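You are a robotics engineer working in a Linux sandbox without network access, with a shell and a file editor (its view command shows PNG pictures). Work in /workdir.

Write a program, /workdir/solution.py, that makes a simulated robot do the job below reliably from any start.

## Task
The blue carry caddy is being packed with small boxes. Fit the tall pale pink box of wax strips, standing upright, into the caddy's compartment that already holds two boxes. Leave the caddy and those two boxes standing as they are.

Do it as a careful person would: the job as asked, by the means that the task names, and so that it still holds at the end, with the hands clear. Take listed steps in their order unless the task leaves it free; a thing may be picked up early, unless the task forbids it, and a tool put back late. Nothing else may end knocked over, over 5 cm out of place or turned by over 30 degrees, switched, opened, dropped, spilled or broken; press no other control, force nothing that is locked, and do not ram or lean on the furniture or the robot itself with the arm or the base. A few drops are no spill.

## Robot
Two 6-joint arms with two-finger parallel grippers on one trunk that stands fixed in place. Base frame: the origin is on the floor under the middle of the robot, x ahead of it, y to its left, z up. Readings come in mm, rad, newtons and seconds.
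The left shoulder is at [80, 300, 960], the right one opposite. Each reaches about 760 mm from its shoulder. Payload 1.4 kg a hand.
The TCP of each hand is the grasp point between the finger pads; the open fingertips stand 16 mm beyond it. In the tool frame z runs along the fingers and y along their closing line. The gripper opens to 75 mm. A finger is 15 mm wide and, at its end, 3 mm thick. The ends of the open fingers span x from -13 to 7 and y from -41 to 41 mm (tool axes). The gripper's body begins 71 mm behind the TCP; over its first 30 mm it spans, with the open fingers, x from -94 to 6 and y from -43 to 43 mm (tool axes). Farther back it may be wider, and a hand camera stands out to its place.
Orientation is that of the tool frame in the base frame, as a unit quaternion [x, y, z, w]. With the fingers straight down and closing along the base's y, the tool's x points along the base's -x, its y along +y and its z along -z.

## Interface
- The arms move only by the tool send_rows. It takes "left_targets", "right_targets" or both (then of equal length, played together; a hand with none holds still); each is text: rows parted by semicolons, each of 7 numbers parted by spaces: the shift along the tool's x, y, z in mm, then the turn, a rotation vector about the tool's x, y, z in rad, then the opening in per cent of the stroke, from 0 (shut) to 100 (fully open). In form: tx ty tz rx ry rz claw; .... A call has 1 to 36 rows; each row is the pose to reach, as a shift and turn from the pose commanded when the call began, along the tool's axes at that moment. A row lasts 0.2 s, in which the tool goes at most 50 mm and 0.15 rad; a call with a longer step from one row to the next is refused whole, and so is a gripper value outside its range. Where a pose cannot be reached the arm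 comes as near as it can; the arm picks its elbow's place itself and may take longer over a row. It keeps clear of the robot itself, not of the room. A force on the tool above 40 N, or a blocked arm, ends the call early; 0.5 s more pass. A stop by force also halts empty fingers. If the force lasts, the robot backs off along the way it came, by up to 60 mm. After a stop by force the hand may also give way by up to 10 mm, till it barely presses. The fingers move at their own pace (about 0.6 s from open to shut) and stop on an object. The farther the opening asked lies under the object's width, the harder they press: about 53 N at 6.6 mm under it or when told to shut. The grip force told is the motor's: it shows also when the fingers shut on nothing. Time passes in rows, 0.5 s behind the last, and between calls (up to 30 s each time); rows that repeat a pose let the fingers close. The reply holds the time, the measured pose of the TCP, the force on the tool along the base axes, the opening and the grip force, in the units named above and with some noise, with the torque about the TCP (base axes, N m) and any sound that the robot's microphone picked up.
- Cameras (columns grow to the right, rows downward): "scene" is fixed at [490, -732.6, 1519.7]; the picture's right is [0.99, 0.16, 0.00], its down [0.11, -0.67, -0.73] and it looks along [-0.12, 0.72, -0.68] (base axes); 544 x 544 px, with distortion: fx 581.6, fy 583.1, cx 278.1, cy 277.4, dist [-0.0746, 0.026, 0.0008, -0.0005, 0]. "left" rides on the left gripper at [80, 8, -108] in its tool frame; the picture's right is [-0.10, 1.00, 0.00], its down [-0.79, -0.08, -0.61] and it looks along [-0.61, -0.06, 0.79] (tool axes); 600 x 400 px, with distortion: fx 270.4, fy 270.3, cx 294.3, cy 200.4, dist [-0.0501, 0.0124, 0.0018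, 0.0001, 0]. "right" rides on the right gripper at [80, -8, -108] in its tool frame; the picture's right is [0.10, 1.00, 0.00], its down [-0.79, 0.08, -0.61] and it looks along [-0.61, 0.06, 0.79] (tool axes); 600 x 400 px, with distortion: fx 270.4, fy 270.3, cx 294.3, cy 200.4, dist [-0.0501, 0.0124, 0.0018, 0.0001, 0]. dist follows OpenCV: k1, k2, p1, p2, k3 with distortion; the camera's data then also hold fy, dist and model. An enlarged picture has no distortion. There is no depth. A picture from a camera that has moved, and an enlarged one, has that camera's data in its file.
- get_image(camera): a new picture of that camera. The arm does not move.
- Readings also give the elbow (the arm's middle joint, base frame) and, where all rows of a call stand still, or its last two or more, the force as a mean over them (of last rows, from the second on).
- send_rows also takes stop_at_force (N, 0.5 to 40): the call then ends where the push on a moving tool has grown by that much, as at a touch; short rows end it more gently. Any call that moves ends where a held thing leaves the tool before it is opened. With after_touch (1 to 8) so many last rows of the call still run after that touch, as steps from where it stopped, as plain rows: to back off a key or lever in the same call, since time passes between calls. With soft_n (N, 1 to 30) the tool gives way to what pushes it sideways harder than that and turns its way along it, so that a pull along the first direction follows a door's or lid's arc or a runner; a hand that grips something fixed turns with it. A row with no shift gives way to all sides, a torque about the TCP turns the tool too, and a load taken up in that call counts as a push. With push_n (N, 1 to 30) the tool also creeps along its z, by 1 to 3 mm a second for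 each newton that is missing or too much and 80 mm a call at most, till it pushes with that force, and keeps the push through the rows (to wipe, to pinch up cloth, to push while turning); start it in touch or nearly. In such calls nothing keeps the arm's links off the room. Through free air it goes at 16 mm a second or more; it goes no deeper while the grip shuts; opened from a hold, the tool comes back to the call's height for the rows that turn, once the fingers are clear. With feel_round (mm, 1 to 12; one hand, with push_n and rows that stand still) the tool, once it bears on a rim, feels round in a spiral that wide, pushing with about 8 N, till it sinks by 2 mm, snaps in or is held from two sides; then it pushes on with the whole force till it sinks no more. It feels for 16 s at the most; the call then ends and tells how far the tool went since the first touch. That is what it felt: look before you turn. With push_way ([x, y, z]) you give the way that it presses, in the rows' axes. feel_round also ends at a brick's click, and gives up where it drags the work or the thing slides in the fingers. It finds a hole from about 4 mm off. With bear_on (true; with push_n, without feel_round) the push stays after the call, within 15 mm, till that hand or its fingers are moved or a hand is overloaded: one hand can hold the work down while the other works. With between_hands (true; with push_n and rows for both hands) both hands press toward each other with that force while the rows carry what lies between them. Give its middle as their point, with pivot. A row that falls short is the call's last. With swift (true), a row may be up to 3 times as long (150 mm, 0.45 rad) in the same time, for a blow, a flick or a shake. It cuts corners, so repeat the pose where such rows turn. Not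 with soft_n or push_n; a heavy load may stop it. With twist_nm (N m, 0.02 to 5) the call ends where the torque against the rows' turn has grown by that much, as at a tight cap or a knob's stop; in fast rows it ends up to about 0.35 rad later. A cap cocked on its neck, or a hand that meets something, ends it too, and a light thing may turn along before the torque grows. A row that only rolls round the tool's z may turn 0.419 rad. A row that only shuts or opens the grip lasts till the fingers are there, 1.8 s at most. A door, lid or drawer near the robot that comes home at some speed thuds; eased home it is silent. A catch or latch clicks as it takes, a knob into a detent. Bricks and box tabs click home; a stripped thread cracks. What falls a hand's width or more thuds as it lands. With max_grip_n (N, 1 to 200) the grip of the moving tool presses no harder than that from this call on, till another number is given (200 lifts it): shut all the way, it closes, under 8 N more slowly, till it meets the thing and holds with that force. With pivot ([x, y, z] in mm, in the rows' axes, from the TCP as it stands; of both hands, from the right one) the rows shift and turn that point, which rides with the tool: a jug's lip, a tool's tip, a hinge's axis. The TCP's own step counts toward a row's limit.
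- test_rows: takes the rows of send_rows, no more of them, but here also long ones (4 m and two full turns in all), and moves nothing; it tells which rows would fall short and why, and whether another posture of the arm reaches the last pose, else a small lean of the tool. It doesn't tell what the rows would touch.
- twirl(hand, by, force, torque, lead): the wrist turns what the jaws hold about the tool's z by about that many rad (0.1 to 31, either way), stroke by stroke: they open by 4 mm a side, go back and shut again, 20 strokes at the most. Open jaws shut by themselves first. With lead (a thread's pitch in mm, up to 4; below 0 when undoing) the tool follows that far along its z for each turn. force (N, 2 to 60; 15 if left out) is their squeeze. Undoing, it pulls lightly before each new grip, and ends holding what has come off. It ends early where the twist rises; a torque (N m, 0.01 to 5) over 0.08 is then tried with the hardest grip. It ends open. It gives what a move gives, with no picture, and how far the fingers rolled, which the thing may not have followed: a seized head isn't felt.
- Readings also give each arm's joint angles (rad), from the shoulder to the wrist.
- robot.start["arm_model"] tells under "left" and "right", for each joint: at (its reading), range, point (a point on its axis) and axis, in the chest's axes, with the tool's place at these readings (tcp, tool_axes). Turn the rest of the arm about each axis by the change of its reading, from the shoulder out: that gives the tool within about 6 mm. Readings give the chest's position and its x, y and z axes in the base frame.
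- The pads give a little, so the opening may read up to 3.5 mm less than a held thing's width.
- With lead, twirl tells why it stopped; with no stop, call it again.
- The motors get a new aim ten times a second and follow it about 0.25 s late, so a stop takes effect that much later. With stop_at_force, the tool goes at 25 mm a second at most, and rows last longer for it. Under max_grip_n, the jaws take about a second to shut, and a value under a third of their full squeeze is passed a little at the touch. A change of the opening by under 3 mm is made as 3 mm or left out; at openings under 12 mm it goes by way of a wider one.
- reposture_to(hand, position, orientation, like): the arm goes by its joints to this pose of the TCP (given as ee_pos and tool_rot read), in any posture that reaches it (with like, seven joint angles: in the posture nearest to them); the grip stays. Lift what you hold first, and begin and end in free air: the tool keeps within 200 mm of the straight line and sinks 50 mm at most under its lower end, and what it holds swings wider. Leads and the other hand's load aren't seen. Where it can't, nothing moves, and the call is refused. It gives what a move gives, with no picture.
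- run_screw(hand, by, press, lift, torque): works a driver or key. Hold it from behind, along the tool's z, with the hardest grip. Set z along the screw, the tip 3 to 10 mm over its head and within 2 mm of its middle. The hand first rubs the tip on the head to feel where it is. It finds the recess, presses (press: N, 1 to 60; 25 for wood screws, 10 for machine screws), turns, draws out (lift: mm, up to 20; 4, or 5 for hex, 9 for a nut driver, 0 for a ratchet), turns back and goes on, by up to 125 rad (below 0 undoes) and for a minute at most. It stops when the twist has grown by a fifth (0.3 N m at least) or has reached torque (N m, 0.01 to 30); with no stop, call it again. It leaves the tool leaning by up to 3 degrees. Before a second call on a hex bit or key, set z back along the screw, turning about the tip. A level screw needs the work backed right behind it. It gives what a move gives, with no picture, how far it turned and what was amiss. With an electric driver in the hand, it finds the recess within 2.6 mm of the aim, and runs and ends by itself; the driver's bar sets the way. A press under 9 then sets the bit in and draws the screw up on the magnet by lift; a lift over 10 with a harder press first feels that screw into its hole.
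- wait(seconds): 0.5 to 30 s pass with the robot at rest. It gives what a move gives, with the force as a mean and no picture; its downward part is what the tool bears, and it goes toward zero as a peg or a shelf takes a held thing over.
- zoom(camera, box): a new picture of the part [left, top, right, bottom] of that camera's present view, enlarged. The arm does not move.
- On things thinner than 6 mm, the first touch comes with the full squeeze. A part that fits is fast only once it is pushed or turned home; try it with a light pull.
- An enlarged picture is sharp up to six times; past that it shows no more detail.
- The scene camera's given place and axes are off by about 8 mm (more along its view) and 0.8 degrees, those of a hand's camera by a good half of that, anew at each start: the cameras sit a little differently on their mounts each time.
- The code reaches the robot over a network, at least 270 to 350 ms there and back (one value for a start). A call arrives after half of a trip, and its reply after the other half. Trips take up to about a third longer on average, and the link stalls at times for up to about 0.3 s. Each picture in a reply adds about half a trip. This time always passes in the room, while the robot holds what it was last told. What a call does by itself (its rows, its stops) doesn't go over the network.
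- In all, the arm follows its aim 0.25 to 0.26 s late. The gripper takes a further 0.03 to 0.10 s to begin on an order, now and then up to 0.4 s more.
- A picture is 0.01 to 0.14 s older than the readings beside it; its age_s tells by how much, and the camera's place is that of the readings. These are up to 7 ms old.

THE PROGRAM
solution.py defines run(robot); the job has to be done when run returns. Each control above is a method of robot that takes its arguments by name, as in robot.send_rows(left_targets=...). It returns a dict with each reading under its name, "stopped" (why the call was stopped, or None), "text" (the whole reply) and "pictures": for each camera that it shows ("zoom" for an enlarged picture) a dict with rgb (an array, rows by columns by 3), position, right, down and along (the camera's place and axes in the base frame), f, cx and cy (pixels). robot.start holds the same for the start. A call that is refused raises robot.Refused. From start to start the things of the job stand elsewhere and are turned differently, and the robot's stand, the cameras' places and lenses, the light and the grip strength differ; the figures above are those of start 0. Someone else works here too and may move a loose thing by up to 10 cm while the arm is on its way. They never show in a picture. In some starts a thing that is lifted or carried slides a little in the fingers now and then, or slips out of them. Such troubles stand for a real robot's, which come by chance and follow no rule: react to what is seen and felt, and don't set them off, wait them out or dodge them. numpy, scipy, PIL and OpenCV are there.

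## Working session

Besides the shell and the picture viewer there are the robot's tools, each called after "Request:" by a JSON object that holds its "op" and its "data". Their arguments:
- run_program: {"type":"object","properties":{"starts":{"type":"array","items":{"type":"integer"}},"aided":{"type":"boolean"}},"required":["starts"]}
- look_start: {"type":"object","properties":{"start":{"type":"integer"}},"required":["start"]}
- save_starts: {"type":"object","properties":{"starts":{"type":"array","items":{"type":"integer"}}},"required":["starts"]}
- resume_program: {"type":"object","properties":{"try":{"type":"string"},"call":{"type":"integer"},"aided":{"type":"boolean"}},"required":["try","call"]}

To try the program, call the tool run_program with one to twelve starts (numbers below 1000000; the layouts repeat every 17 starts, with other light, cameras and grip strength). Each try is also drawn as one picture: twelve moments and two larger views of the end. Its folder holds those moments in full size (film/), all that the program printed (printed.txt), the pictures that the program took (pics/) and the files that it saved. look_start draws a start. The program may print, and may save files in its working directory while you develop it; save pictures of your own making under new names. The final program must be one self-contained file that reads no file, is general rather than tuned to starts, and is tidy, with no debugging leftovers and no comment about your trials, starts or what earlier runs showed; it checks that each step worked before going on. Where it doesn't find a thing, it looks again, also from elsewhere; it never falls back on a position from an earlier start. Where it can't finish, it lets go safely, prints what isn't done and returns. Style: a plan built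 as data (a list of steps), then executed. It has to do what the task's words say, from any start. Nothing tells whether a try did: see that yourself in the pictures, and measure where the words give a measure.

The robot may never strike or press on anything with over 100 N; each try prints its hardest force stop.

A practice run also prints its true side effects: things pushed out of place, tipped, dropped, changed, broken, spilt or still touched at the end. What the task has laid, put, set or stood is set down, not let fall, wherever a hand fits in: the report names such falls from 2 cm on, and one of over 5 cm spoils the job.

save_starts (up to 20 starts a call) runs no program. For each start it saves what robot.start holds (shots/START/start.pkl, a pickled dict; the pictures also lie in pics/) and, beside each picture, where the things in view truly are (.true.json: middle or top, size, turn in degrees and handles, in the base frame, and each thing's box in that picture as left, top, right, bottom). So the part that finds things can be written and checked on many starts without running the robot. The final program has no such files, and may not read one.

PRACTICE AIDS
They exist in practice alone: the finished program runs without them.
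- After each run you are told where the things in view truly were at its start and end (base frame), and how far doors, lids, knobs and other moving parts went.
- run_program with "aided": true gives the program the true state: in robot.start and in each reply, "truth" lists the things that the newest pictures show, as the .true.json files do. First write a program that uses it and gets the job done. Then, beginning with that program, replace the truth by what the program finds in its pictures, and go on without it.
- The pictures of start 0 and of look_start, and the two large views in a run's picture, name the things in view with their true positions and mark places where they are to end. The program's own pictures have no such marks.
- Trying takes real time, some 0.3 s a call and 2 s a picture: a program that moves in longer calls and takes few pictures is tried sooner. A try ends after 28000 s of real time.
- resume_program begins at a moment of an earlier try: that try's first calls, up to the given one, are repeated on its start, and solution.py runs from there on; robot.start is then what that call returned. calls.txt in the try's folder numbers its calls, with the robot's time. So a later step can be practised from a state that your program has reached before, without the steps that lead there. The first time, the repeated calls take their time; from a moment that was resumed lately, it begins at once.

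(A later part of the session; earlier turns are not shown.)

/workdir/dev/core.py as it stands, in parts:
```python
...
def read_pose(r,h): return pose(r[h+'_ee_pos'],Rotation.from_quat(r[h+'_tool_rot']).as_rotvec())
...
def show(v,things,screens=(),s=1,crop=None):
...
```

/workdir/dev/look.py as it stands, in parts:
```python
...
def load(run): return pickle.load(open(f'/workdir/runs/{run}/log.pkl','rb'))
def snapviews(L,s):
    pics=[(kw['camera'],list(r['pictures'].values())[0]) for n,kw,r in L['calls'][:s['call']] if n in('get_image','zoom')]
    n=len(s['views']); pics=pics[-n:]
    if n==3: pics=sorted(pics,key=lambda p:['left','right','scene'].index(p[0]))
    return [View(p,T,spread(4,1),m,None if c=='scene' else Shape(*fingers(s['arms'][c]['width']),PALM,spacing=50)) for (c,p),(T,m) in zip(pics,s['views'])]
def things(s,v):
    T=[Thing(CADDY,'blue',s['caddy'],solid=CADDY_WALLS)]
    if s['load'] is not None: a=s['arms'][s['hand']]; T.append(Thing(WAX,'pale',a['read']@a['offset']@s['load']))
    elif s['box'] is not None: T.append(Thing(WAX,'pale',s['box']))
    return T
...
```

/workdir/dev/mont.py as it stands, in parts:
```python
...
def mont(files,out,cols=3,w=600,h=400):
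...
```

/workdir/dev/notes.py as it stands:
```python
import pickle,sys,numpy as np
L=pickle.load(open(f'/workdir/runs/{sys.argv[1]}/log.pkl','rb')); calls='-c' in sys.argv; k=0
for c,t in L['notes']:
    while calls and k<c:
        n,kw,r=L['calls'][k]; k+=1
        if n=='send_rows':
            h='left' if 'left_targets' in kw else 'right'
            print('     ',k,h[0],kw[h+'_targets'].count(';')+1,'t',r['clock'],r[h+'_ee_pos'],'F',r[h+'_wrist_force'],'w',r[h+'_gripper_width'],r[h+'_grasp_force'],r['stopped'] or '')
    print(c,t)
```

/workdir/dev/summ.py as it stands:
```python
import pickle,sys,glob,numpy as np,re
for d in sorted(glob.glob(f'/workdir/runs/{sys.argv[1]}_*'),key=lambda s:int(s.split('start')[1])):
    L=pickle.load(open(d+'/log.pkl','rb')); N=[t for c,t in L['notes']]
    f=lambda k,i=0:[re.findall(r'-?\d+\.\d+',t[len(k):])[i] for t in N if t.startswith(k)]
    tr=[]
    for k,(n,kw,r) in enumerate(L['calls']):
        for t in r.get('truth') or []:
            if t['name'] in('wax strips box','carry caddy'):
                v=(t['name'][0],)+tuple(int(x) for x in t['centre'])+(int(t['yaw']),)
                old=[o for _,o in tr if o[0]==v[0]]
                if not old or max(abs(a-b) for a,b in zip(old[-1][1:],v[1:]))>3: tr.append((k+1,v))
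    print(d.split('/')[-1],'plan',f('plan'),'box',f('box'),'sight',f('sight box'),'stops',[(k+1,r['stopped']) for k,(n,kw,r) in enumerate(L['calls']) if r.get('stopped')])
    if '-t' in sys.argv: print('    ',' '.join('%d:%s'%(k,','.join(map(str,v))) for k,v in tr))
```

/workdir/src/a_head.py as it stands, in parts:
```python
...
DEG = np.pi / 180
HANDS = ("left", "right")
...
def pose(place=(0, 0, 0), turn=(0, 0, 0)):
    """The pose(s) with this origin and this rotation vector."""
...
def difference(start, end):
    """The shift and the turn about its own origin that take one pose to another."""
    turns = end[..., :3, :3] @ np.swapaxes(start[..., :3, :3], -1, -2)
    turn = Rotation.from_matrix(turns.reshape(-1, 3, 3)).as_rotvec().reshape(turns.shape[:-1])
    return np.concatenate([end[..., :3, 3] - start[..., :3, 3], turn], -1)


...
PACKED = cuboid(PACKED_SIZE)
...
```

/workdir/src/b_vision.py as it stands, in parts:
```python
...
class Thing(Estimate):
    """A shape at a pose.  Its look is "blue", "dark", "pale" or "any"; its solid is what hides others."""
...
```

Request:
{"op": "run_program", "data": {"starts": [17,18,20,21,23,24,26,28], "aided": true}}

```text
start 17: the program ran to its end; ended at 91 s after 51 calls; force stops 0; side effects: none; picture: runs/008_start17/film.png
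truly, at the start (base frame, mm): wax strips box middle [411.0, 9.0, 917.0], turned 164.0 degrees; tumble dryer start button middle [312.0, -315.0, 760.0], slid to -0.0 (shut 0.0, open 2.0); washing machine start button middle [332.0, 325.0, 760.0], slid to -0.0 (shut 0.0, open 2.0); tumble dryer power button middle [312.0, -210.0, 760.0], slid to -0.0 (shut 0.0, open 2.0); washing machine power button middle [332.0, 430.0, 760.0], slid to -0.0 (shut 0.0, open 2.0); spray bottle middle [520.0, 450.0, 985.0], turned -90.0 degrees; tumble dryer water tank middle [386.0, 128.0, 768.0], slid to 0.0 (shut 0.0, open 200.0); cotton buds box middle [541.0, -311.0, 896.0], turned -90.0 degrees; tumble dryer program dial middle [304.0, -55.0, 776.0], turned to 0.0 degrees (shut 0.0, open 315.0); carry caddy middle [600.0, -201.0, 955.0], turned -90.0 degrees; washing machine program dial middle [324.0, 585.0, 776.0], turned to 0.0 degrees (shut 0.0, open 315.0); cotton buds box middle [541.0, -91.0, 896.0], turned -90.0 degrees; contact lenses box middle [653.0, 79.0, 875.0], turned -90.0 degrees
truly, at the end (base frame, mm): wax strips box middle [545.0, -203.0, 921.0], turned 179.0 degrees; tumble dryer power button middle [312.0, -210.0, 760.0], slid to -0.0 (shut 0.0, open 2.0); cotton buds box middle [542.0, -311.0, 896.0], turned -90.0 degrees; tumble dryer start button middle [312.0, -315.0, 760.0], slid to -0.0 (shut 0.0, open 2.0); washing machine start button middle [332.0, 325.0, 760.0], slid to -0.0 (shut 0.0, open 2.0); tumble dryer water tank middle [386.0, 128.0, 768.0], slid to 0.0 (shut 0.0, open 200.0); spray bottle trigger middle [520.0, 487.0, 1075.0], turned to -0.0 degrees (shut 0.0, open 20.0); spray bottle middle [520.0, 450.0, 985.0], turned -90.0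 degrees; cotton buds box middle [542.0, -91.0, 896.0], turned -90.0 degrees; tumble dryer program dial middle [304.0, -55.0, 776.0], turned to 0.0 degrees (shut 0.0, open 315.0); carry caddy middle [600.0, -201.0, 955.0], turned -90.0 degrees; washing machine power button middle [332.0, 430.0, 760.0], slid to -0.0 (shut 0.0, open 2.0)
truly, parts that move: tumble dryer start button slides from 0 (shut) to 2 (open) mm: -0 at the start, -0 to -0 on the way, -0 at the end; washing machine start button slides from 0 (shut) to 2 (open) mm: -0 at the start, -0 to -0 on the way, -0 at the end; tumble dryer power button slides from 0 (shut) to 2 (open) mm: -0 at the start, -0 to -0 on the way, -0 at the end; washing machine power button slides from 0 (shut) to 2 (open) mm: -0 at the start, -0 to -0 on the way, -0 at the end; tumble dryer water tank slides from 0 (shut) to 200 (open) mm: 0 at the start, 0 to 0 on the way, 0 at the end; tumble dryer program dial turns from 0 (shut) to 315 (open) degrees: 0 at the start, 0 to 0 on the way, 0 at the end; washing machine program dial turns from 0 (shut) to 315 (open) degrees: 0 at the start, 0 to 0 on the way, 0 at the end; spray bottle trigger turns from 0 (shut) to 20 (open) degrees: -0 at the start, -0 to -0 on the way, -0 at the end

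start 18: the program ran to its end; ended at 102 s after 54 calls; force stops 0; side effects: none; picture: runs/008_start18/film.png
truly, at the start (base frame, mm): wax strips box middle [418.0, 120.0, 917.0], turned 69.0 degrees; caddy top [534.0, -120.0, 854.0], turned -90.0 degrees; tumble dryer start button middle [262.0, -315.0, 760.0], slid to -0.0 (shut 0.0, open 2.0); tumble dryer power button middle [262.0, -210.0, 760.0], slid to -0.0 (shut 0.0, open 2.0); washing machine start button middle [282.0, 325.0, 760.0], slid to -0.0 (shut 0.0, open 2.0); spray bottle middle [470.0, 450.0, 985.0], turned -90.0 degrees; tumble dryer water tank middle [336.0, 128.0, 768.0], slid to 0.0 (shut 0.0, open 200.0); cotton buds box middle [534.0, -230.0, 896.0], turned -90.0 degrees; tumble dryer program dial middle [254.0, -55.0, 776.0], turned to 0.0 degrees (shut 0.0, open 315.0); spray bottle trigger middle [470.0, 487.0, 1075.0], turned to -0.0 degrees (shut 0.0, open 20.0); contact lenses box middle [646.0, 160.0, 875.0], turned -90.0 degrees; cotton buds box middle [534.0, -10.0, 896.0], turned -90.0 degrees; carry caddy middle [593.0, -120.0, 955.0], turned -90.0 degrees
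truly, at the end (base frame, mm): wax strips box middle [538.0, -116.0, 921.0], turned 0.0 degrees; caddy top [535.0, -120.0, 854.0], turned -90.0 degrees; spray bottle trigger middle [470.0, 487.0, 1075.0], turned to -0.0 degrees (shut 0.0, open 20.0); cotton buds box middle [535.0, -230.0, 896.0], turned -90.0 degrees; spray bottle middle [470.0, 450.0, 985.0], turned -90.0 degrees; tumble dryer power button middle [262.0, -210.0, 760.0], slid to -0.0 (shut 0.0, open 2.0); tumble dryer water tank middle [336.0, 128.0, 768.0], slid to 0.0 (shut 0.0, open 200.0); tumble dryer start button middle [262.0, -315.0, 760.0], slid to -0.0 (shut 0.0, open 2.0); washing machine start button middle [282.0, 325.0, 760.0], slid to -0.0 (shut 0.0, open 2.0); tumble dryer program dial middle [254.0, -55.0, 776.0], turned to 0.0 degrees (shut 0.0, open 315.0); washing machine power button middle [282.0, 430.0, 760.0], slid to -0.0 (shut 0.0, open 2.0); carry caddy middle [593.0, -120.0, 955.0], turned -90.0 degrees; cotton buds box middle [535.0, -10.0, 896.0], turned -90.0 degrees; contact lenses box middle [646.0, 160.0, 875.0], turned -90.0 degrees
truly, parts that move: tumble dryer start button slides from 0 (shut) to 2 (open) mm: -0 at the start, -0 to -0 on the way, -0 at the end; tumble dryer power button slides from 0 (shut) to 2 (open) mm: -0 at the start, -0 to -0 on the way, -0 at the end; washing machine start button slides from 0 (shut) to 2 (open) mm: -0 at the start, -0 to -0 on the way, -0 at the end; tumble dryer water tank slides from 0 (shut) to 200 (open) mm: 0 at the start, 0 to 0 on the way, 0 at the end; tumble dryer program dial turns from 0 (shut) to 315 (open) degrees: 0 at the start, 0 to 0 on the way, 0 at the end; spray bottle trigger turns from 0 (shut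) to 20 (open) degrees: -0 at the start, -0 to -0 on the way, -0 at the end; washing machine power button slides from 0 (shut) to 2 (open) mm: -0 at the start, -0 to -0 on the way, -0 at the end; washing machine program dial turns from 0 (shut) to 315 (open) degrees: 0 at the start, 0 to 0 on the way, 0 at the end

start 20: the program ran to its end; ended at 103 s after 52 calls; force stops 0; side effects: none; picture: runs/008_start20/film.png
truly, at the start (base frame, mm): wax strips box middle [368.0, 223.0, 917.0], turned -19.0 degrees; caddy top [574.0, -120.0, 854.0], turned -90.0 degrees; spray bottle middle [470.0, 450.0, 985.0], turned -90.0 degrees; cotton buds box middle [574.0, -230.0, 896.0], turned -90.0 degrees; tumble dryer water tank middle [336.0, 128.0, 768.0], slid to 0.0 (shut 0.0, open 200.0); carry caddy middle [633.0, -120.0, 955.0], turned -90.0 degrees; tumble dryer program dial middle [254.0, -55.0, 776.0], turned to 0.0 degrees (shut 0.0, open 315.0); contact lenses box middle [686.0, 160.0, 875.0], turned -90.0 degrees; washing machine program dial middle [274.0, 585.0, 776.0], turned to 0.0 degrees (shut 0.0, open 315.0); cotton buds box middle [574.0, -10.0, 896.0], turned -90.0 degrees; squeegee middle [550.0, 700.0, 862.0], turned -90.0 degrees; tumble dryer cord middle [830.0, -187.0, 878.0]
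truly, at the end (base frame, mm): wax strips box middle [576.0, -119.0, 921.0], turned -18.0 degrees; spray bottle trigger middle [470.0, 487.0, 1075.0], turned to -0.0 degrees (shut 0.0, open 20.0); tumble dryer power button middle [262.0, -210.0, 760.0], slid to -0.0 (shut 0.0, open 2.0); spray bottle middle [470.0, 450.0, 985.0], turned -90.0 degrees; tumble dryer start button middle [262.0, -315.0, 760.0], slid to -0.0 (shut 0.0, open 2.0); tumble dryer water tank middle [336.0, 128.0, 768.0], slid to 0.0 (shut 0.0, open 200.0); cotton buds box middle [574.0, -230.0, 896.0], turned -90.0 degrees; tumble dryer program dial middle [254.0, -55.0, 776.0], turned to 0.0 degrees (shut 0.0, open 315.0); washing machine power button middle [282.0, 430.0, 760.0], slid to -0.0 (shut 0.0, open 2.0); carry caddy middle [633.0, -120.0, 955.0], turned -90.0 degrees; cotton buds box middle [574.0, -10.0, 896.0], turned -90.0 degrees
truly, parts that move: tumble dryer water tank slides from 0 (shut) to 200 (open) mm: 0 at the start, 0 to 0 on the way, 0 at the end; tumble dryer program dial turns from 0 (shut) to 315 (open) degrees: 0 at the start, 0 to 0 on the way, 0 at the end; washing machine program dial turns from 0 (shut) to 315 (open) degrees: 0 at the start, 0 to 0 on the way, 0 at the end; tumble dryer start button slides from 0 (shut) to 2 (open) mm: -0 at the start, -0 to -0 on the way, -0 at the end; tumble dryer power button slides from 0 (shut) to 2 (open) mm: -0 at the start, -0 to -0 on the way, -0 at the end; spray bottle trigger turns from 0 (shut) to 20 (open) degrees: -0 at the start, -0 to -0 on the way, -0 at the end; washing machine start button slides from 0 (shut) to 2 (open) mm: -0 at the start, -0 to -0 on the way, -0 at the end; washing machine power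 button slides from 0 (shut) to 2 (open) mm: -0 at the start, -0 to -0 on the way, -0 at the end

start 21: the program ran to its end; ended at 93 s after 50 calls; force stops 0; side effects: none; picture: runs/008_start21/film.png
truly, at the start (base frame, mm): wax strips box middle [367.0, 199.0, 917.0], turned 177.0 degrees; caddy top [538.0, -70.0, 854.0], turned -90.0 degrees; tumble dryer start button middle [262.0, -265.0, 760.0], slid to -0.0 (shut 0.0, open 2.0); tumble dryer water tank middle [336.0, 178.0, 768.0], slid to 0.0 (shut 0.0, open 200.0); tumble dryer power button middle [262.0, -160.0, 760.0], slid to -0.0 (shut 0.0, open 2.0); spray bottle middle [470.0, 500.0, 985.0], turned -90.0 degrees; cotton buds box middle [538.0, -180.0, 896.0], turned -90.0 degrees; contact lenses box middle [650.0, 210.0, 875.0], turned -90.0 degrees; cotton buds box middle [538.0, 40.0, 896.0], turned -90.0 degrees; spray bottle trigger middle [470.0, 537.0, 1075.0], turned to -0.0 degrees (shut 0.0, open 20.0); tumble dryer program dial middle [254.0, -5.0, 776.0], turned to 0.0 degrees (shut 0.0, open 315.0); carry caddy middle [597.0, -70.0, 955.0], turned -90.0 degrees
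truly, at the end (base frame, mm): wax strips box middle [541.0, -70.0, 921.0], turned 160.0 degrees; caddy top [538.0, -70.0, 854.0], turned -90.0 degrees; tumble dryer start button middle [262.0, -265.0, 760.0], slid to -0.0 (shut 0.0, open 2.0); cotton buds box middle [538.0, -180.0, 896.0], turned -90.0 degrees; tumble dryer water tank middle [336.0, 178.0, 768.0], slid to 0.0 (shut 0.0, open 200.0); tumble dryer power button middle [262.0, -160.0, 760.0], slid to -0.0 (shut 0.0, open 2.0); spray bottle middle [470.0, 500.0, 985.0], turned -90.0 degrees; spray bottle trigger middle [470.0, 537.0, 1075.0], turned to -0.0 degrees (shut 0.0, open 20.0); tumble dryer program dial middle [254.0, -5.0, 776.0], turned to 0.0 degrees (shut 0.0, open 315.0); cotton buds box middle [538.0, 40.0, 896.0], turned -90.0 degrees; carry caddy middle [597.0, -70.0, 955.0], turned -90.0 degrees; washing machine power button middle [282.0, 480.0, 760.0], slid to -0.0 (shut 0.0, open 2.0); contact lenses box middle [650.0, 210.0, 875.0], turned -90.0 degrees
truly, parts that move: tumble dryer start button slides from 0 (shut) to 2 (open) mm: -0 at the start, -0 to -0 on the way, -0 at the end; tumble dryer water tank slides from 0 (shut) to 200 (open) mm: 0 at the start, 0 to 0 on the way, 0 at the end; tumble dryer power button slides from 0 (shut) to 2 (open) mm: -0 at the start, -0 to -0 on the way, -0 at the end; spray bottle trigger turns from 0 (shut) to 20 (open) degrees: -0 at the start, -0 to -0 on the way, -0 at the end; tumble dryer program dial turns from 0 (shut) to 315 (open) degrees: 0 at the start, 0 to 0 on the way, 0 at the end; washing machine power button slides from 0 (shut) to 2 (open) mm: -0 at the start, -0 to -0 on the way, -0 at the end

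start 23: the program ran to its end; ended at 72 s after 36 calls; force stops 0; side effects: carton is still touched; picture: runs/008_start23/film.png
truly, at the start (base frame, mm): wax strips box middle [438.0, 98.0, 917.0], turned -108.0 degrees; washing machine start button middle [382.0, 325.0, 760.0], slid to -0.0 (shut 0.0, open 2.0); tumble dryer start button middle [362.0, -315.0, 760.0], slid to -0.0 (shut 0.0, open 2.0); tumble dryer power button middle [362.0, -210.0, 760.0], slid to -0.0 (shut 0.0, open 2.0); washing machine power button middle [382.0, 430.0, 760.0], slid to -0.0 (shut 0.0, open 2.0); cotton buds box middle [591.0, -294.0, 896.0], turned -90.0 degrees; tumble dryer water tank middle [436.0, 128.0, 768.0], slid to 0.0 (shut 0.0, open 200.0); spray bottle middle [570.0, 450.0, 985.0], turned -90.0 degrees; tumble dryer program dial middle [354.0, -55.0, 776.0], turned to 0.0 degrees (shut 0.0, open 315.0); carry caddy middle [650.0, -184.0, 955.0], turned -90.0 degrees; cotton buds box middle [591.0, -74.0, 896.0], turned -90.0 degrees; contact lenses box middle [703.0, 96.0, 875.0], turned -90.0 degrees
truly, at the end (base frame, mm): wax strips box middle [596.0, -102.0, 1006.0], turned 179.0 degrees; cotton buds box middle [592.0, -74.0, 896.0], turned -90.0 degrees; carry caddy middle [650.0, -184.0, 955.0], turned -90.0 degrees; cotton buds box middle [592.0, -294.0, 896.0], turned -90.0 degrees; contact lenses box middle [703.0, 96.0, 875.0], turned -90.0 degrees; spray bottle middle [570.0, 450.0, 985.0], turned -90.0 degrees; tumble dryer program dial middle [354.0, -55.0, 776.0], turned to 0.0 degrees (shut 0.0, open 315.0); tumble dryer power button middle [362.0, -210.0, 760.0], slid to -0.0 (shut 0.0, open 2.0); tumble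 dryer plug middle [946.0, -240.0, 1000.0], turned -90.0 degrees; tumble dryer water tank middle [436.0, 128.0, 768.0], slid to 0.0 (shut 0.0, open 200.0); tumble dryer cord middle [930.0, -187.0, 878.0]; tumble dryer start button middle [362.0, -315.0, 760.0], slid to -0.0 (shut 0.0, open 2.0)
truly, parts that move: washing machine start button slides from 0 (shut) to 2 (open) mm: -0 at the start, -0 to -0 on the way, -0 at the end; tumble dryer start button slides from 0 (shut) to 2 (open) mm: -0 at the start, -0 to -0 on the way, -0 at the end; tumble dryer power button slides from 0 (shut) to 2 (open) mm: -0 at the start, -0 to -0 on the way, -0 at the end; washing machine power button slides from 0 (shut) to 2 (open) mm: -0 at the start, -0 to -0 on the way, -0 at the end; tumble dryer water tank slides from 0 (shut) to 200 (open) mm: 0 at the start, 0 to 0 on the way, 0 at the end; tumble dryer program dial turns from 0 (shut) to 315 (open) degrees: 0 at the start, 0 to 0 on the way, 0 at the end; spray bottle trigger turns from 0 (shut) to 20 (open) degrees: -0 at the start, -0 to -0 on the way, -0 at the end; washing machine program dial turns from 0 (shut) to 315 (open) degrees: 0 at the start, 0 to 0 on the way, 0 at the end
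could not lower it halfway: the right arm does not get where it should

start 24: the program ran to its end; ended at 72 s after 39 calls; force stops 0; side effects: carton is still touched; picture: runs/008_start24/film.png
truly, at the start (base frame, mm): wax strips box middle [508.0, 28.0, 917.0], turned 34.0 degrees; washing machine start button middle [332.0, 275.0, 760.0], slid to -0.0 (shut 0.0, open 2.0); tumble dryer power button middle [312.0, -260.0, 760.0], slid to -0.0 (shut 0.0, open 2.0); washing machine power button middle [332.0, 380.0, 760.0], slid to -0.0 (shut 0.0, open 2.0); spray bottle middle [520.0, 400.0, 985.0], turned -90.0 degrees; tumble dryer program dial middle [304.0, -105.0, 776.0], turned to 0.0 degrees (shut 0.0, open 315.0); tumble dryer water tank middle [386.0, 78.0, 768.0], slid to 0.0 (shut 0.0, open 200.0); cotton buds box middle [651.0, -280.0, 896.0], turned -90.0 degrees; washing machine program dial middle [324.0, 535.0, 776.0], turned to 0.0 degrees (shut 0.0, open 315.0); carry caddy middle [710.0, -170.0, 955.0], turned -90.0 degrees; cotton buds box middle [651.0, -60.0, 896.0], turned -90.0 degrees; contact lenses box middle [763.0, 110.0, 875.0], turned -90.0 degrees; squeegee middle [600.0, 650.0, 862.0], turned -90.0 degrees
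truly, at the end (base frame, mm): wax strips box middle [653.0, -89.0, 1007.0], turned 0.0 degrees; cotton buds box middle [651.0, -60.0, 896.0], turned -90.0 degrees; carry caddy middle [710.0, -170.0, 955.0], turned -90.0 degrees; cotton buds box middle [651.0, -280.0, 896.0], turned -90.0 degrees; spray bottle trigger middle [520.0, 437.0, 1075.0], turned to -0.0 degrees (shut 0.0, open 20.0); contact lenses box middle [763.0, 110.0, 875.0], turned -90.0 degrees; spray bottle middle [520.0, 400.0, 985.0], turned -90.0 degrees; tumble dryer plug middle [896.0, -290.0, 1000.0], turned -90.0 degrees; sponge middle [719.0, 68.0, 1316.0], turned -97.0 degrees; tumble dryer cord middle [880.0, -237.0, 878.0]; tumble dryer water tank middle [386.0, 78.0, 768.0], slid to 0.0 (shut 0.0, open 200.0); tumble dryer program dial middle [304.0, -105.0, 776.0], turned to 0.0 degrees (shut 0.0, open 315.0)
truly, parts that move: washing machine start button slides from 0 (shut) to 2 (open) mm: -0 at the start, -0 to -0 on the way, -0 at the end; tumble dryer power button slides from 0 (shut) to 2 (open) mm: -0 at the start, -0 to -0 on the way, -0 at the end; washing machine power button slides from 0 (shut) to 2 (open) mm: -0 at the start, -0 to -0 on the way, -0 at the end; tumble dryer program dial turns from 0 (shut) to 315 (open) degrees: 0 at the start, 0 to 0 on the way, 0 at the end; tumble dryer water tank slides from 0 (shut) to 200 (open) mm: 0 at the start, 0 to 0 on the way, 0 at the end; washing machine program dial turns from 0 (shut) to 315 (open) degrees: 0 at the start, 0 to 0 on the way, 0 at the end; tumble dryer start button slides from 0 (shut) to 2 (open) mm: -0 at the start, -0 to -0 on the way, -0 at the end; spray bottle trigger turns from 0 (shut) to 20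 (open) degrees: -0 at the start, -0 to -0 on the way, -0 at the end
could not lower it halfway: the right arm does not get where it should

start 26: the program ran to its end; ended at 96 s after 51 calls; force stops 0; side effects: none; picture: runs/008_start26/film.png
truly, at the start (base frame, mm): wax strips box middle [435.0, 218.0, 917.0], turned -148.0 degrees; caddy top [447.0, -120.0, 854.0], turned -90.0 degrees; washing machine start button middle [332.0, 325.0, 760.0], slid to -0.0 (shut 0.0, open 2.0); tumble dryer start button middle [312.0, -315.0, 760.0], slid to -0.0 (shut 0.0, open 2.0); washing machine power button middle [332.0, 430.0, 760.0], slid to -0.0 (shut 0.0, open 2.0); cotton buds box middle [447.0, -230.0, 896.0], turned -90.0 degrees; tumble dryer water tank middle [386.0, 128.0, 768.0], slid to 0.0 (shut 0.0, open 200.0); tumble dryer power button middle [312.0, -210.0, 760.0], slid to -0.0 (shut 0.0, open 2.0); spray bottle middle [520.0, 450.0, 985.0], turned -90.0 degrees; contact lenses box middle [559.0, 160.0, 875.0], turned -90.0 degrees; washing machine program dial middle [324.0, 585.0, 776.0], turned to 0.0 degrees (shut 0.0, open 315.0); carry caddy middle [506.0, -120.0, 955.0], turned -90.0 degrees; spray bottle trigger middle [520.0, 487.0, 1075.0], turned to -0.0 degrees (shut 0.0, open 20.0); cotton buds box middle [447.0, -10.0, 896.0], turned -90.0 degrees; tumble dryer program dial middle [304.0, -55.0, 776.0], turned to 0.0 degrees (shut 0.0, open 315.0)
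truly, at the end (base frame, mm): wax strips box middle [449.0, -123.0, 921.0], turned 160.0 degrees; caddy top [448.0, -120.0, 854.0], turned -90.0 degrees; cotton buds box middle [448.0, -230.0, 896.0], turned -90.0 degrees; carry caddy middle [506.0, -120.0, 955.0], turned -90.0 degrees; tumble dryer power button middle [312.0, -210.0, 760.0], slid to -0.0 (shut 0.0, open 2.0); tumble dryer start button middle [312.0, -315.0, 760.0], slid to -0.0 (shut 0.0, open 2.0); cotton buds box middle [448.0, -10.0, 896.0], turned -90.0 degrees; washing machine start button middle [332.0, 325.0, 760.0], slid to -0.0 (shut 0.0, open 2.0); tumble dryer water tank middle [386.0, 128.0, 768.0], slid to 0.0 (shut 0.0, open 200.0); spray bottle trigger middle [520.0, 487.0, 1075.0], turned to -0.0 degrees (shut 0.0, open 20.0); spray bottle middle [520.0, 450.0, 985.0], turned -90.0 degrees; tumble dryer program dial middle [304.0, -55.0, 776.0], turned to 0.0 degrees (shut 0.0, open 315.0); contact lenses box middle [559.0, 160.0, 875.0], turned -90.0 degrees; washing machine power button middle [332.0, 430.0, 760.0], slid to -0.0 (shut 0.0, open 2.0)
truly, parts that move: washing machine start button slides from 0 (shut) to 2 (open) mm: -0 at the start, -0 to -0 on the way, -0 at the end; tumble dryer start button slides from 0 (shut) to 2 (open) mm: -0 at the start, -0 to -0 on the way, -0 at the end; washing machine power button slides from 0 (shut) to 2 (open) mm: -0 at the start, -0 to -0 on the way, -0 at the end; tumble dryer water tank slides from 0 (shut) to 200 (open) mm: 0 at the start, 0 to 0 on the way, 0 at the end; tumble dryer power button slides from 0 (shut) to 2 (open) mm: -0 at the start, -0 to -0 on the way, -0 at the end; washing machine program dial turns from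 0 (shut) to 315 (open) degrees: 0 at the start, 0 to 0 on the way, 0 at the end; spray bottle trigger turns from 0 (shut) to 20 (open) degrees: -0 at the start, -0 to -0 on the way, -0 at the end; tumble dryer program dial turns from 0 (shut) to 315 (open) degrees: 0 at the start, 0 to 0 on the way, 0 at the end

start 28: the program ran to its end; ended at 75 s after 39 calls; force stops 0; side effects: none; picture: runs/008_start28/film.png
truly, at the start (base frame, mm): wax strips box middle [457.0, 204.0, 917.0], turned -113.0 degrees; washing machine start button middle [332.0, 325.0, 760.0], slid to -0.0 (shut 0.0, open 2.0); tumble dryer start button middle [312.0, -315.0, 760.0], slid to -0.0 (shut 0.0, open 2.0); washing machine power button middle [332.0, 430.0, 760.0], slid to -0.0 (shut 0.0, open 2.0); cotton buds box middle [438.0, -230.0, 896.0], turned -90.0 degrees; tumble dryer water tank middle [386.0, 128.0, 768.0], slid to 0.0 (shut 0.0, open 200.0); tumble dryer power button middle [312.0, -210.0, 760.0], slid to -0.0 (shut 0.0, open 2.0); spray bottle middle [520.0, 450.0, 985.0], turned -90.0 degrees; contact lenses box middle [550.0, 160.0, 875.0], turned -90.0 degrees; washing machine program dial middle [324.0, 585.0, 776.0], turned to 0.0 degrees (shut 0.0, open 315.0); carry caddy middle [497.0, -120.0, 955.0], turned -90.0 degrees; cotton buds box middle [438.0, -10.0, 896.0], turned -90.0 degrees
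truly, at the end (base frame, mm): wax strips box middle [457.0, 204.0, 917.0], turned -113.0 degrees; cotton buds box middle [438.0, -230.0, 896.0], turned -90.0 degrees; carry caddy middle [497.0, -120.0, 955.0], turned -90.0 degrees; tumble dryer power button middle [312.0, -210.0, 760.0], slid to -0.0 (shut 0.0, open 2.0); cotton buds box middle [438.0, -10.0, 896.0], turned -90.0 degrees; tumble dryer start button middle [312.0, -315.0, 760.0], slid to -0.0 (shut 0.0, open 2.0); contact lenses box middle [550.0, 160.0, 875.0], turned -90.0 degrees; tumble dryer water tank middle [386.0, 128.0, 768.0], slid to 0.0 (shut 0.0, open 200.0); washing machine start button middle [332.0, 325.0, 760.0], slid to -0.0 (shut 0.0, open 2.0); spray bottle trigger middle [520.0, 487.0, 1075.0], turned to -0.0 degrees (shut 0.0, open 20.0); spray bottle middle [520.0, 450.0, 985.0], turned -90.0 degrees; tumble dryer program dial middle [304.0, -55.0, 776.0], turned to 0.0 degrees (shut 0.0, open 315.0); washing machine power button middle [332.0, 430.0, 760.0], slid to -0.0 (shut 0.0, open 2.0)
truly, parts that move: washing machine start button slides from 0 (shut) to 2 (open) mm: -0 at the start, -0 to -0 on the way, -0 at the end; tumble dryer start button slides from 0 (shut) to 2 (open) mm: -0 at the start, -0 to -0 on the way, -0 at the end; washing machine power button slides from 0 (shut) to 2 (open) mm: -0 at the start, -0 to -0 on the way, -0 at the end; tumble dryer water tank slides from 0 (shut) to 200 (open) mm: 0 at the start, 0 to 0 on the way, 0 at the end; tumble dryer power button slides from 0 (shut) to 2 (open) mm: -0 at the start, -0 to -0 on the way, -0 at the end; washing machine program dial turns from 0 (shut) to 315 (open) degrees: 0 at the start, 0 to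 0 on the way, 0 at the end; tumble dryer program dial turns from 0 (shut) to 315 (open) degrees: 0 at the start, 0 to 0 on the way, 0 at the end; spray bottle trigger turns from 0 (shut) to 20 (open) degrees: -0 at the start, -0 to -0 on the way, -0 at the end
could not plan: neither hand has a way to carry the box
could not plan: neither hand has a way to carry the box
could not plan: neither hand has a way to carry the box
could not plan: neither hand has a way to carry the box
could not plan: neither hand has a way to carry the box
```

```bash
cd /workdir; python dev/summ.py 008 -t | cut -c1-260; for s in 17 18 20 21 23 24 26 28; do python dev/notes.py 008_start$s | grep -m1 slot; done
cd dev; python - <<'E'
from look import *
ims=[]
for r in (23,24,28):
    L=load('008_start%d'%r); s=[s for s in L['snaps'] if s['name']=='survey'][0]
    for v in snapviews(L,s):
        T=things(s,v)+[Thing(PACKED,'any',s['caddy']@pose((u,-59,46.5))) for u in (-110,110)]
        im=show(v,T,s=1.5); ims.append(np.ascontiguousarray(im[::-1,::-1]) if v.hand else im)
mont(ims,'/workdir/pics/m.png',3,620,420)
E
```

```text
008_start17 plan ['0.91'] box ['1.20'] sight ['0.25', '0.38', '0.45'] stops []
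     1:w,411,9,917,164 1:c,600,-201,955,-90 27:w,412,9,1054,161 29:w,473,-199,1047,178 31:w,538,-197,1065,180 32:w,542,-196,1060,-180 34:w,548,-199,1037,-179 35:w,543,-200,1043,-179 36:w,543,-201,993,-180 38:w,543,-202,945,-180 39:w,542,-204,936,179 41:w,544,-
008_start18 plan ['0.77'] box ['1.02'] sight ['0.35', '0.35', '0.35'] stops []
     1:w,418,120,917,69 1:c,593,-120,955,-90 26:w,414,119,1055,70 28:w,471,-110,1053,2 29:w,472,-118,1055,0 31:w,533,-119,1060,-1 33:w,534,-118,1052,-1 35:w,537,-119,1033,0 37:w,534,-120,1039,0 38:w,537,-119,988,0 40:w,534,-119,947,0 41:w,532,-119,931,0 44:w,5
008_start20 plan ['0.38'] box ['1.30'] sight ['0.18', '0.30', '0.32'] stops []
     1:w,368,223,917,-19 1:c,633,-120,955,-90 24:w,363,225,1047,-19 26:w,519,-99,1062,-20 28:w,574,-124,1063,-19 29:w,574,-122,1038,-19 30:w,574,-122,1058,-19 32:w,574,-119,1044,-20 33:w,575,-118,1054,-20 34:w,576,-118,1043,-20 35:w,578,-120,986,-20 36:w,577,-
008_start21 plan ['0.63'] box ['1.23'] sight ['0.30', '0.28', '0.35'] stops []
     1:w,367,199,917,177 1:c,597,-70,955,-90 26:w,362,201,1055,177 28:w,480,-45,1060,161 30:w,537,-71,1061,159 32:w,540,-69,1023,159 33:w,539,-68,1045,159 35:w,539,-67,993,159 37:w,541,-67,948,161 38:w,539,-67,935,161 40:w,541,-69,922,161
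008_start23 plan ['0.88'] box ['1.10'] sight ['0.37', '0.31', '0.41'] stops []
     1:w,438,98,917,-108 1:c,650,-184,955,-90 24:w,432,100,918,-106 26:w,433,99,1054,-106 28:w,531,-100,1060,-178 30:w,597,-104,1059,179 32:w,595,-104,1030,179 33:w,593,-104,1042,179 34:w,595,-102,1007,179
008_start24 plan ['0.60'] box ['1.03'] sight ['0.31', '0.33', '0.36'] stops []
     1:w,508,28,917,34 1:c,710,-170,955,-90 26:w,506,27,1039,34 27:w,506,28,1052,34 29:w,591,-80,1072,1 30:w,595,-83,1060,0 32:w,648,-91,1058,0 34:w,650,-90,1039,1 35:w,651,-89,1035,1 37:w,654,-89,1007,0
008_start26 plan ['0.69'] box ['1.34'] sight ['0.41', '0.36', '0.37'] stops []
     1:w,435,218,917,-148 1:c,506,-120,955,-90 27:w,433,219,1051,-148 29:w,391,-93,1058,160 31:w,441,-125,1065,160 32:w,444,-122,1051,160 35:w,443,-119,1043,160 36:w,446,-119,993,160 38:w,446,-118,938,160 41:w,446,-120,923,161
11 slot ((97.18 -57.00 [ 110. -110.]) (53.68 57.00 [ 46. -34.]))
11 slot ((91.32 -57.00 [ 110. -108.]) (18.52 57.00 [ -32. -116.]))
11 slot ((119.41 -57.00 [ 110. -110.]) (4.47 57.00 [  76. -118.]))
11 slot ((119.69 -57.00 [ 110. -108.]) (6.40 57.00 [118.  38.]))
11 slot ((46.64 -57.00 [112.  32.]) (-3.97 57.00 [88.  2.]))
11 slot ((69.39 -57.00 [112.  32.]) (28.09 57.00 [ -38. -118.]))
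11 slot ((200.60 -57.00 [ 110. -110.]) (15.39 57.00 [100. -98.]))
11 slot ((107.41 -57.00 [ 110. -108.]) (15.56 57.00 [  58. -114.]))Traceback (most recent call last):
  File "/workdir/dev/summ.py", line 12, in <module>
    print(d.split('/')[-1],'plan',f('plan'),'box',f('box'),'sight',f('sight box'),'stops',[(k+1,r['stopped']) for k,(n,kw,r) in enumerate(L['calls']) if r.get('stopped')])
                                  ~^^^^^^^^
  File "/workdir/dev/summ.py", line 4, in <lambda>
    f=lambda k,i=0:[re.findall(r'-?\d+\.\d+',t[len(k):])[i] for t in N if t.startswith(k)]
                    ~~~~~~~~~~~~~~~~~~~~~~~~~~~~~~~~~~~~^^^
IndexError: list index out of range
```

View /workdir/pics/m.png

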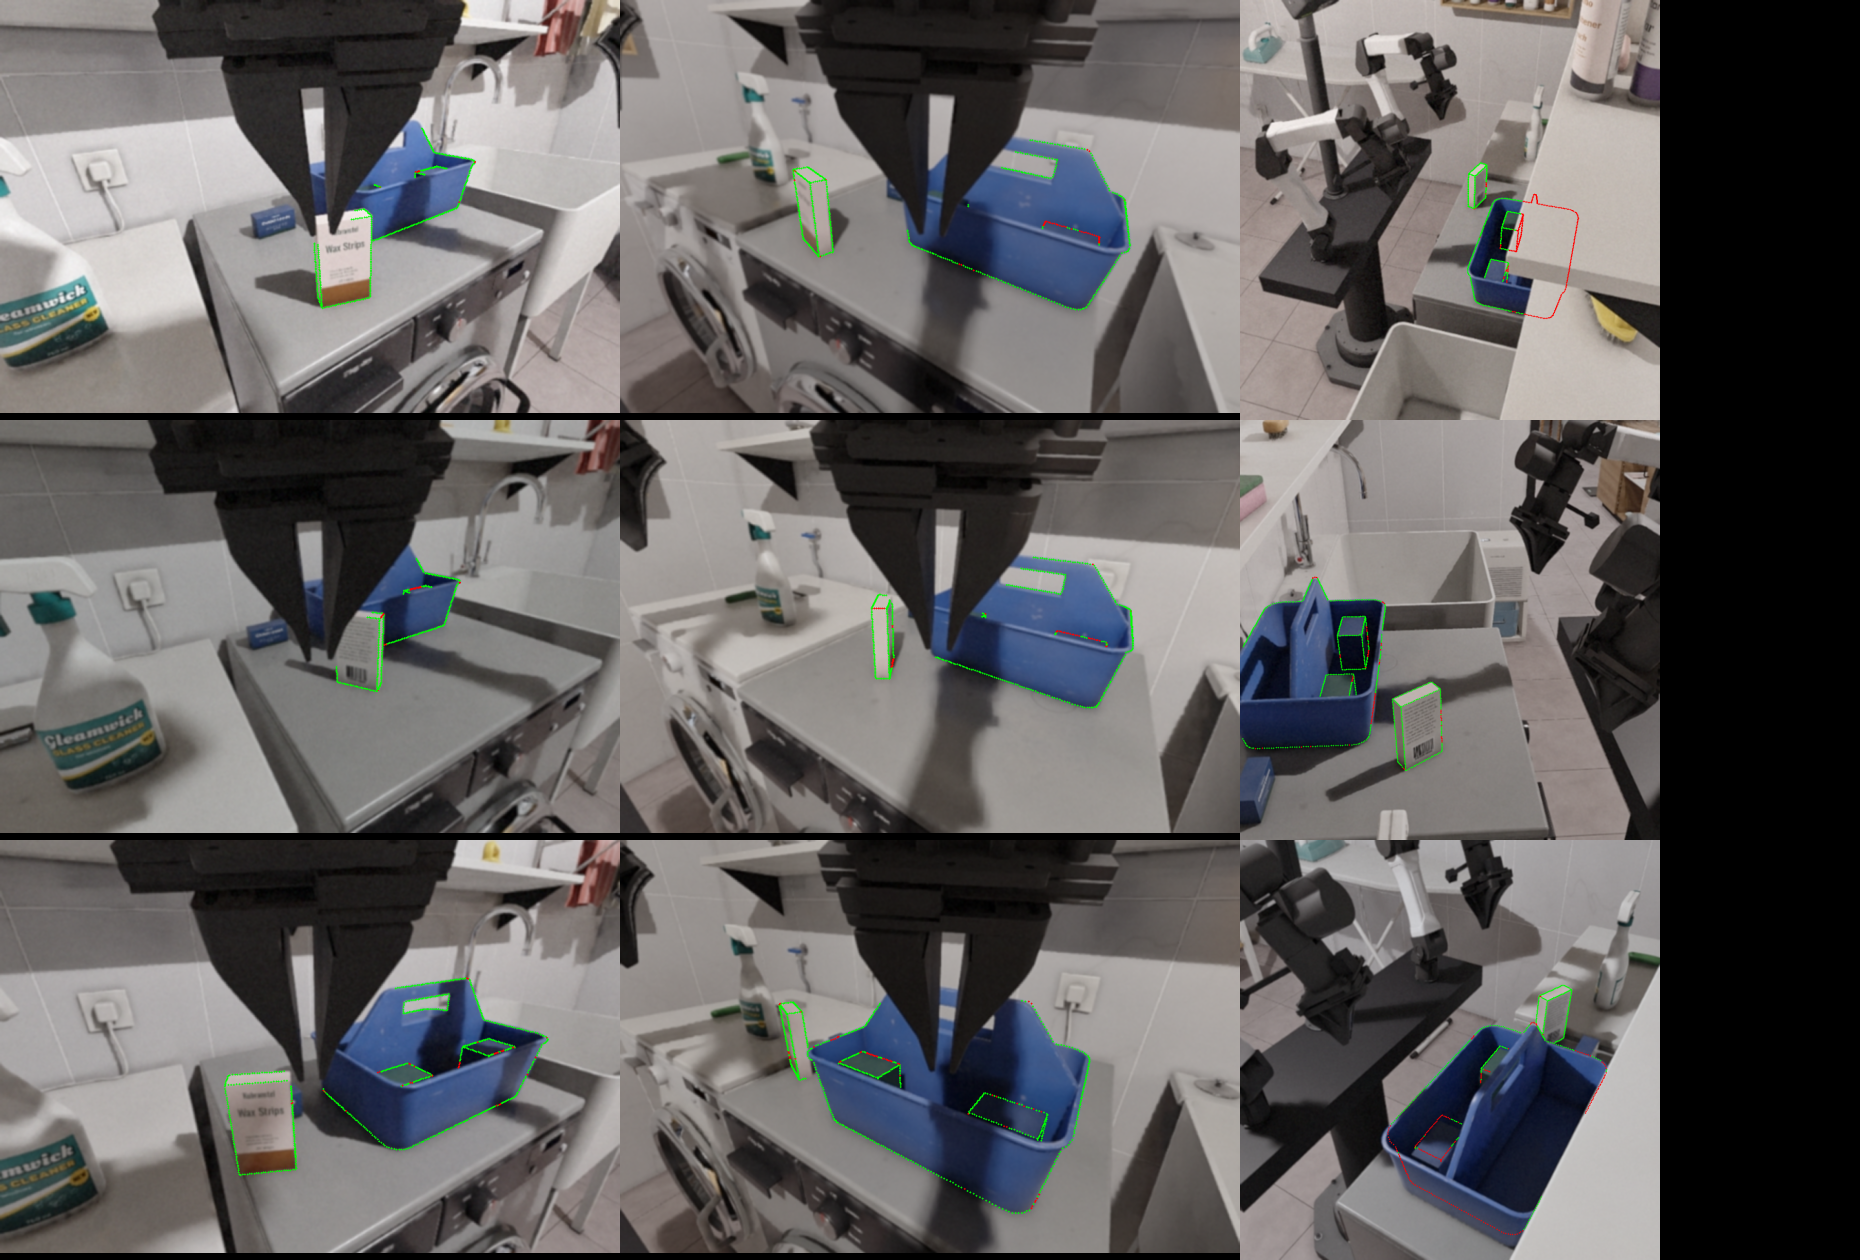

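```bash
cd /workdir/dev; cat > trk.py <<'E'
from look import *
L=load(sys.argv[1]); a,b=int(sys.argv[2]),int(sys.argv[3]); last=L['start']; cmd={h:read_pose(last,h) for h in HANDS}
for k,(n,kw,r) in enumerate(L['calls'],1):
    if n!='send_rows': continue
    h='left' if 'left_targets' in kw else 'right'
    rows=np.array([x.split() for x in kw[h+'_targets'].split(';')],float); old=cmd[h]; cmd[h]=old@pose(rows[-1,:3],rows[-1,3:6])
    f=lambda d:np.r_[d[:3],d[3:]/DEG].round(1)
    if a<=k<=b: print(k,h[0],len(rows),'cmd',f(difference(old,cmd[h])),'got',f(difference(read_pose(last,h),read_pose(r,h))),'err',f(difference(cmd[h],read_pose(r,h))),r[h+'_wrist_force'])
    last=r
E
python trk.py 008_start20 12 44; python trk.py 008_start21 26 41
```

```text
12 l 2 cmd [-2.   4.7 -2.9 -1.4  0.   0.3] got [ 0.   3.8 -1.4 -1.5  0.   0.3] err [ 0.9  0.9 -0.1  0.   0.1  0. ] [1.0, -1.2, 2.8]
13 r 7 cmd [   1.5 -145.7    1.4    4.2   -5.8  -21.3] got [  -0.3 -144.9   -0.5    4.4   -5.8  -21.5] err [-3.7  0.7 -2.6  0.2  0.6  0. ] [-1.3, 3.0, -3.2]
14 l 3 cmd [0. 0. 0. 0. 0. 0.] got [-1.   0.   0.1  0.  -0.1 -0.1] err [-0.1  0.9 -0.1  0.   0.  -0.1] [0.9, -0.9, 1.6]
15 l 9 cmd [ 10.8  16.9 -58.5 -14.9 -37.    5.7] got [ 10.1  16.5 -57.5 -14.7 -37.    5.8] err [-0.8  0.6  0.9  0.1  0.   0.1] [1.1, -1.3, 2.2]
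17 l 5 cmd [ 38.6  -8.9 -39.5   0.2   0.3  -3.7] got [ 38.9  -8.8 -38.3  -0.2   0.1  -3.6] err [-0.6  0.7  2.1 -0.3 -0.1  0.1] [-0.4, 0.3, 1.4]
19 l 6 cmd [ 34.1 -15.7 -31.7   0.7  -0.4  -0.3] got [ 35.1 -15.7 -30.7   0.7  -0.6  -0.4] err [ 0.4  0.7  3.1 -0.2 -0.3  0.1] [-0.6, 0.1, 0.9]
21 l 3 cmd [-0.2  0.8 -1.  -0.3  0.4  2.5] got [ 0.1  0.5 -3.  -0.   0.4  2.4] err [ 0.8  0.4  1.1  0.1 -0.2 -0. ] [2.6, 2.6, 0.0]
22 l 3 cmd [0. 0. 0. 0. 0. 0.] got [-0.1 -0.4 -0.3  0.   0.2  0. ] err [ 0.7  0.   0.8  0.1 -0.1 -0. ] [1.8, -1.1, 0.4]
24 l 11 cmd [  0.3   2.3 137.3  -0.3   0.5   0.2] got [ -2.    4.3 129.6  -0.5   1.4   0.3] err [-1.6  2.  -6.9 -0.1  0.9  0.1] [-1.5, -1.5, -3.2]
26 l 20 cmd [ 154.8 -326.4   13.4    0.1   -0.9   -0.1] got [ 153.5 -325.8   17.4    0.6   -1.2   -0.7] err [-2.9  2.7 -2.8  0.4  0.5 -0.5] [-3.5, 5.3, -3.3]
28 l 6 cmd [ 57.6 -19.   -1.5  -1.7   1.4   1.1] got [ 58.4 -21.4   1.3  -1.6   0.9   1.5] err [-2.1  0.3 -0.1  0.5  0.1 -0.2] [-8.7, 9.4, -6.1]
29 l 2 cmd [-0.9  1.7 -4.1 -0.1  0.5 -0.3] got [  1.2   0.5 -23.7   1.3   2.1  -0.3] err [  0.1  -1.  -19.7   1.8   1.7  -0.2] [-2.6, 2.2, -3.0]
30 l 3 cmd [-2.7  1.9 19.5 -1.3 -1.6  0. ] got [-1.7  1.5 19.8 -1.5 -1.4  0. ] err [  1.   -1.3 -19.4   1.6   1.9  -0.2] [1.6, -2.0, -1.6]
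32 l 3 cmd [  3.4   2.3 -14.7   0.9   0.7  -0.5] got [  1.3   2.4 -13.2   0.8   0.4  -0.3] err [ -1.   -1.3 -17.9   1.6   1.6  -0. ] [4.9, -5.9, 2.4]
33 l 2 cmd [ 1.5  0.2 -1.5  0.1  0.3 -0.1] got [-0.2  1.4  9.  -0.5 -0.3  0. ] err [-2.7 -0.1 -7.4  1.   1.   0.1] [-4.2, 2.4, -2.3]
34 l 3 cmd [  1.8  -1.3 -10.5   0.6   0.6  -0.1] got [  1.9  -0.8 -11.5   0.4   0.5  -0.1] err [-2.7  0.4 -8.3  0.8  0.9  0.2] [-3.1, 3.3, -2.8]
35 l 6 cmd [  0.5  -1.  -49.1   0.2   0.1  -0.1] got [  2.3  -2.1 -55.9   0.8   0.8  -0.4] err [ -0.9  -0.6 -15.2   1.5   1.6  -0.1] [4.2, -3.9, -0.7]
36 l 2 cmd [-2.7  1.9  6.7 -0.7 -0.7  0.3] got [-1.7  1.5  5.8 -0.4 -0.5  0.1] err [  0.1  -1.  -16.1   1.7   1.7  -0.3] [5.3, -5.2, 1.3]
38 l 7 cmd [ -2.3  -3.  -58.4  -0.9  -0.5   1.2] got [ -2.6   0.4 -52.6  -1.   -1.    1.3] err [ -0.1   2.4 -10.3   1.6   1.3  -0.3] [2.7, -1.0, -0.3]
39 l 2 cmd [-1.5 -2.1 -6.   0.1  0.4  0.1] got [-1.2 -1.5  0.  -0.4 -0.2  0.2] err [ 0.1  3.  -4.3  1.   0.6 -0.2] [2.0, -1.4, -0.2]
40 l 2 cmd [-0.3 -0.5 -6.1  0.6  0.6 -0.1] got [-0.4 -0.5 -1.1  0.   0.   0. ] err [ 0.1  3.   0.7  0.4  0.  -0.1] [1.1, -0.9, 1.1]
42 l 8 cmd [0. 0. 0. 0. 0. 0.] got [  0.7  -0.2 -18.6  -0.5  -0.4  -0. ] err [  0.8   2.8 -17.9  -0.1  -0.4  -0.1] [-6.9, 6.9, 0.4]
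43 l 3 cmd [0. 0. 0. 0. 0. 0.] got [ 0.4  0.2  0.6 -0.  -0.1  0. ] err [  1.2   3.  -17.3  -0.1  -0.5  -0.1] [-0.3, 0.0, 0.2]
44 l 9 cmd [-76.3  28.2  73.5   0.    0.    0. ] got [-74.3  22.8  62.9   0.2   0.5  -0.2] err [  3.2  -2.4 -28.    0.1   0.   -0.3] [4.4, -3.6, 1.4]
26 l 11 cmd [ -3.5   0.3 137.9   0.4   0.5   0.1] got [ -4.    0.1 137.2   0.5   0.3  -0.1] err [-1.3  0.4 -4.5  0.2  0.5 -0.4] [-1.0, 2.2, -2.7]
28 l 15 cmd [ 117.6 -244.5    4.8   -0.2   -1.8  -17.1] got [ 117.  -241.8    7.3   -0.3   -1.7  -16.1] err [-1.9  3.1 -2.   0.2  0.5  0.6] [-3.2, 3.8, -3.9]
30 l 6 cmd [ 60.  -22.4   0.5  -0.5   0.7  -1.4] got [ 58.8 -23.8   1.5  -0.6   0.6  -1.5] err [-3.1  1.7 -1.   0.1  0.4  0.6] [-5.6, 3.7, -4.1]
32 l 3 cmd [  2.3   3.7 -18.7  -0.1  -0.    0.2] got [  4.5   1.5 -36.    1.4   1.6  -0. ] err [ -1.   -0.5 -18.3   1.6   2.1   0.3] [6.5, -7.0, 3.7]
33 l 3 cmd [-3.1  2.6 17.4 -1.6 -1.6  0.3] got [-2.4  2.  20.7 -2.  -2.1 -0. ] err [ -0.2  -1.1 -15.    1.2   1.6  -0. ] [2.7, -3.2, 1.3]
34 l 2 cmd [-0.   0.  -3.1  0.4  0.5  0.3] got [-0.5  0.8 -0.8  0.3  0.3  0.1] err [ -0.7  -0.4 -12.7   1.    1.4  -0.2] [-0.6, 0.3, -2.7]
35 l 7 cmd [  1.6  -1.6 -52.3   0.2   0.2   0.2] got [ -0.2  -2.3 -50.7   0.4   0.3  -0.1] err [ -2.5  -1.1 -11.1   1.2   1.4  -0.5] [-1.2, 1.1, -1.4]
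37 l 8 cmd [ -1.5  -3.8 -60.1  -0.    0.6   1.2] got [ -0.4  -1.  -45.5  -0.7  -0.6   1.5] err [-1.4  1.8  3.5  0.5  0.2 -0.2] [1.3, -0.7, 2.2]
38 l 3 cmd [ -2.3  -1.2 -14.3   0.7   1.2  -0.2] got [ -1.2  -0.1 -13.1   0.4   1.   -0.1] err [-0.3  2.9  4.7  0.1 -0.  -0.2] [0.2, 1.0, 1.2]
40 l 8 cmd [0. 0. 0. 0. 0. 0.] got [  1.2  -2.1 -13.4  -0.6  -0.7  -0. ] err [ 0.9  0.8 -8.7 -0.5 -0.7 -0.2] [0.2, -0.7, 2.3]
41 l 3 cmd [0. 0. 0. 0. 0. 0.] got [-0.1 -0.3 -3.8  0.3  0.1  0. ] err [  0.8   0.5 -12.5  -0.3  -0.6  -0.2] [0.5, 0.7, 2.1]
```

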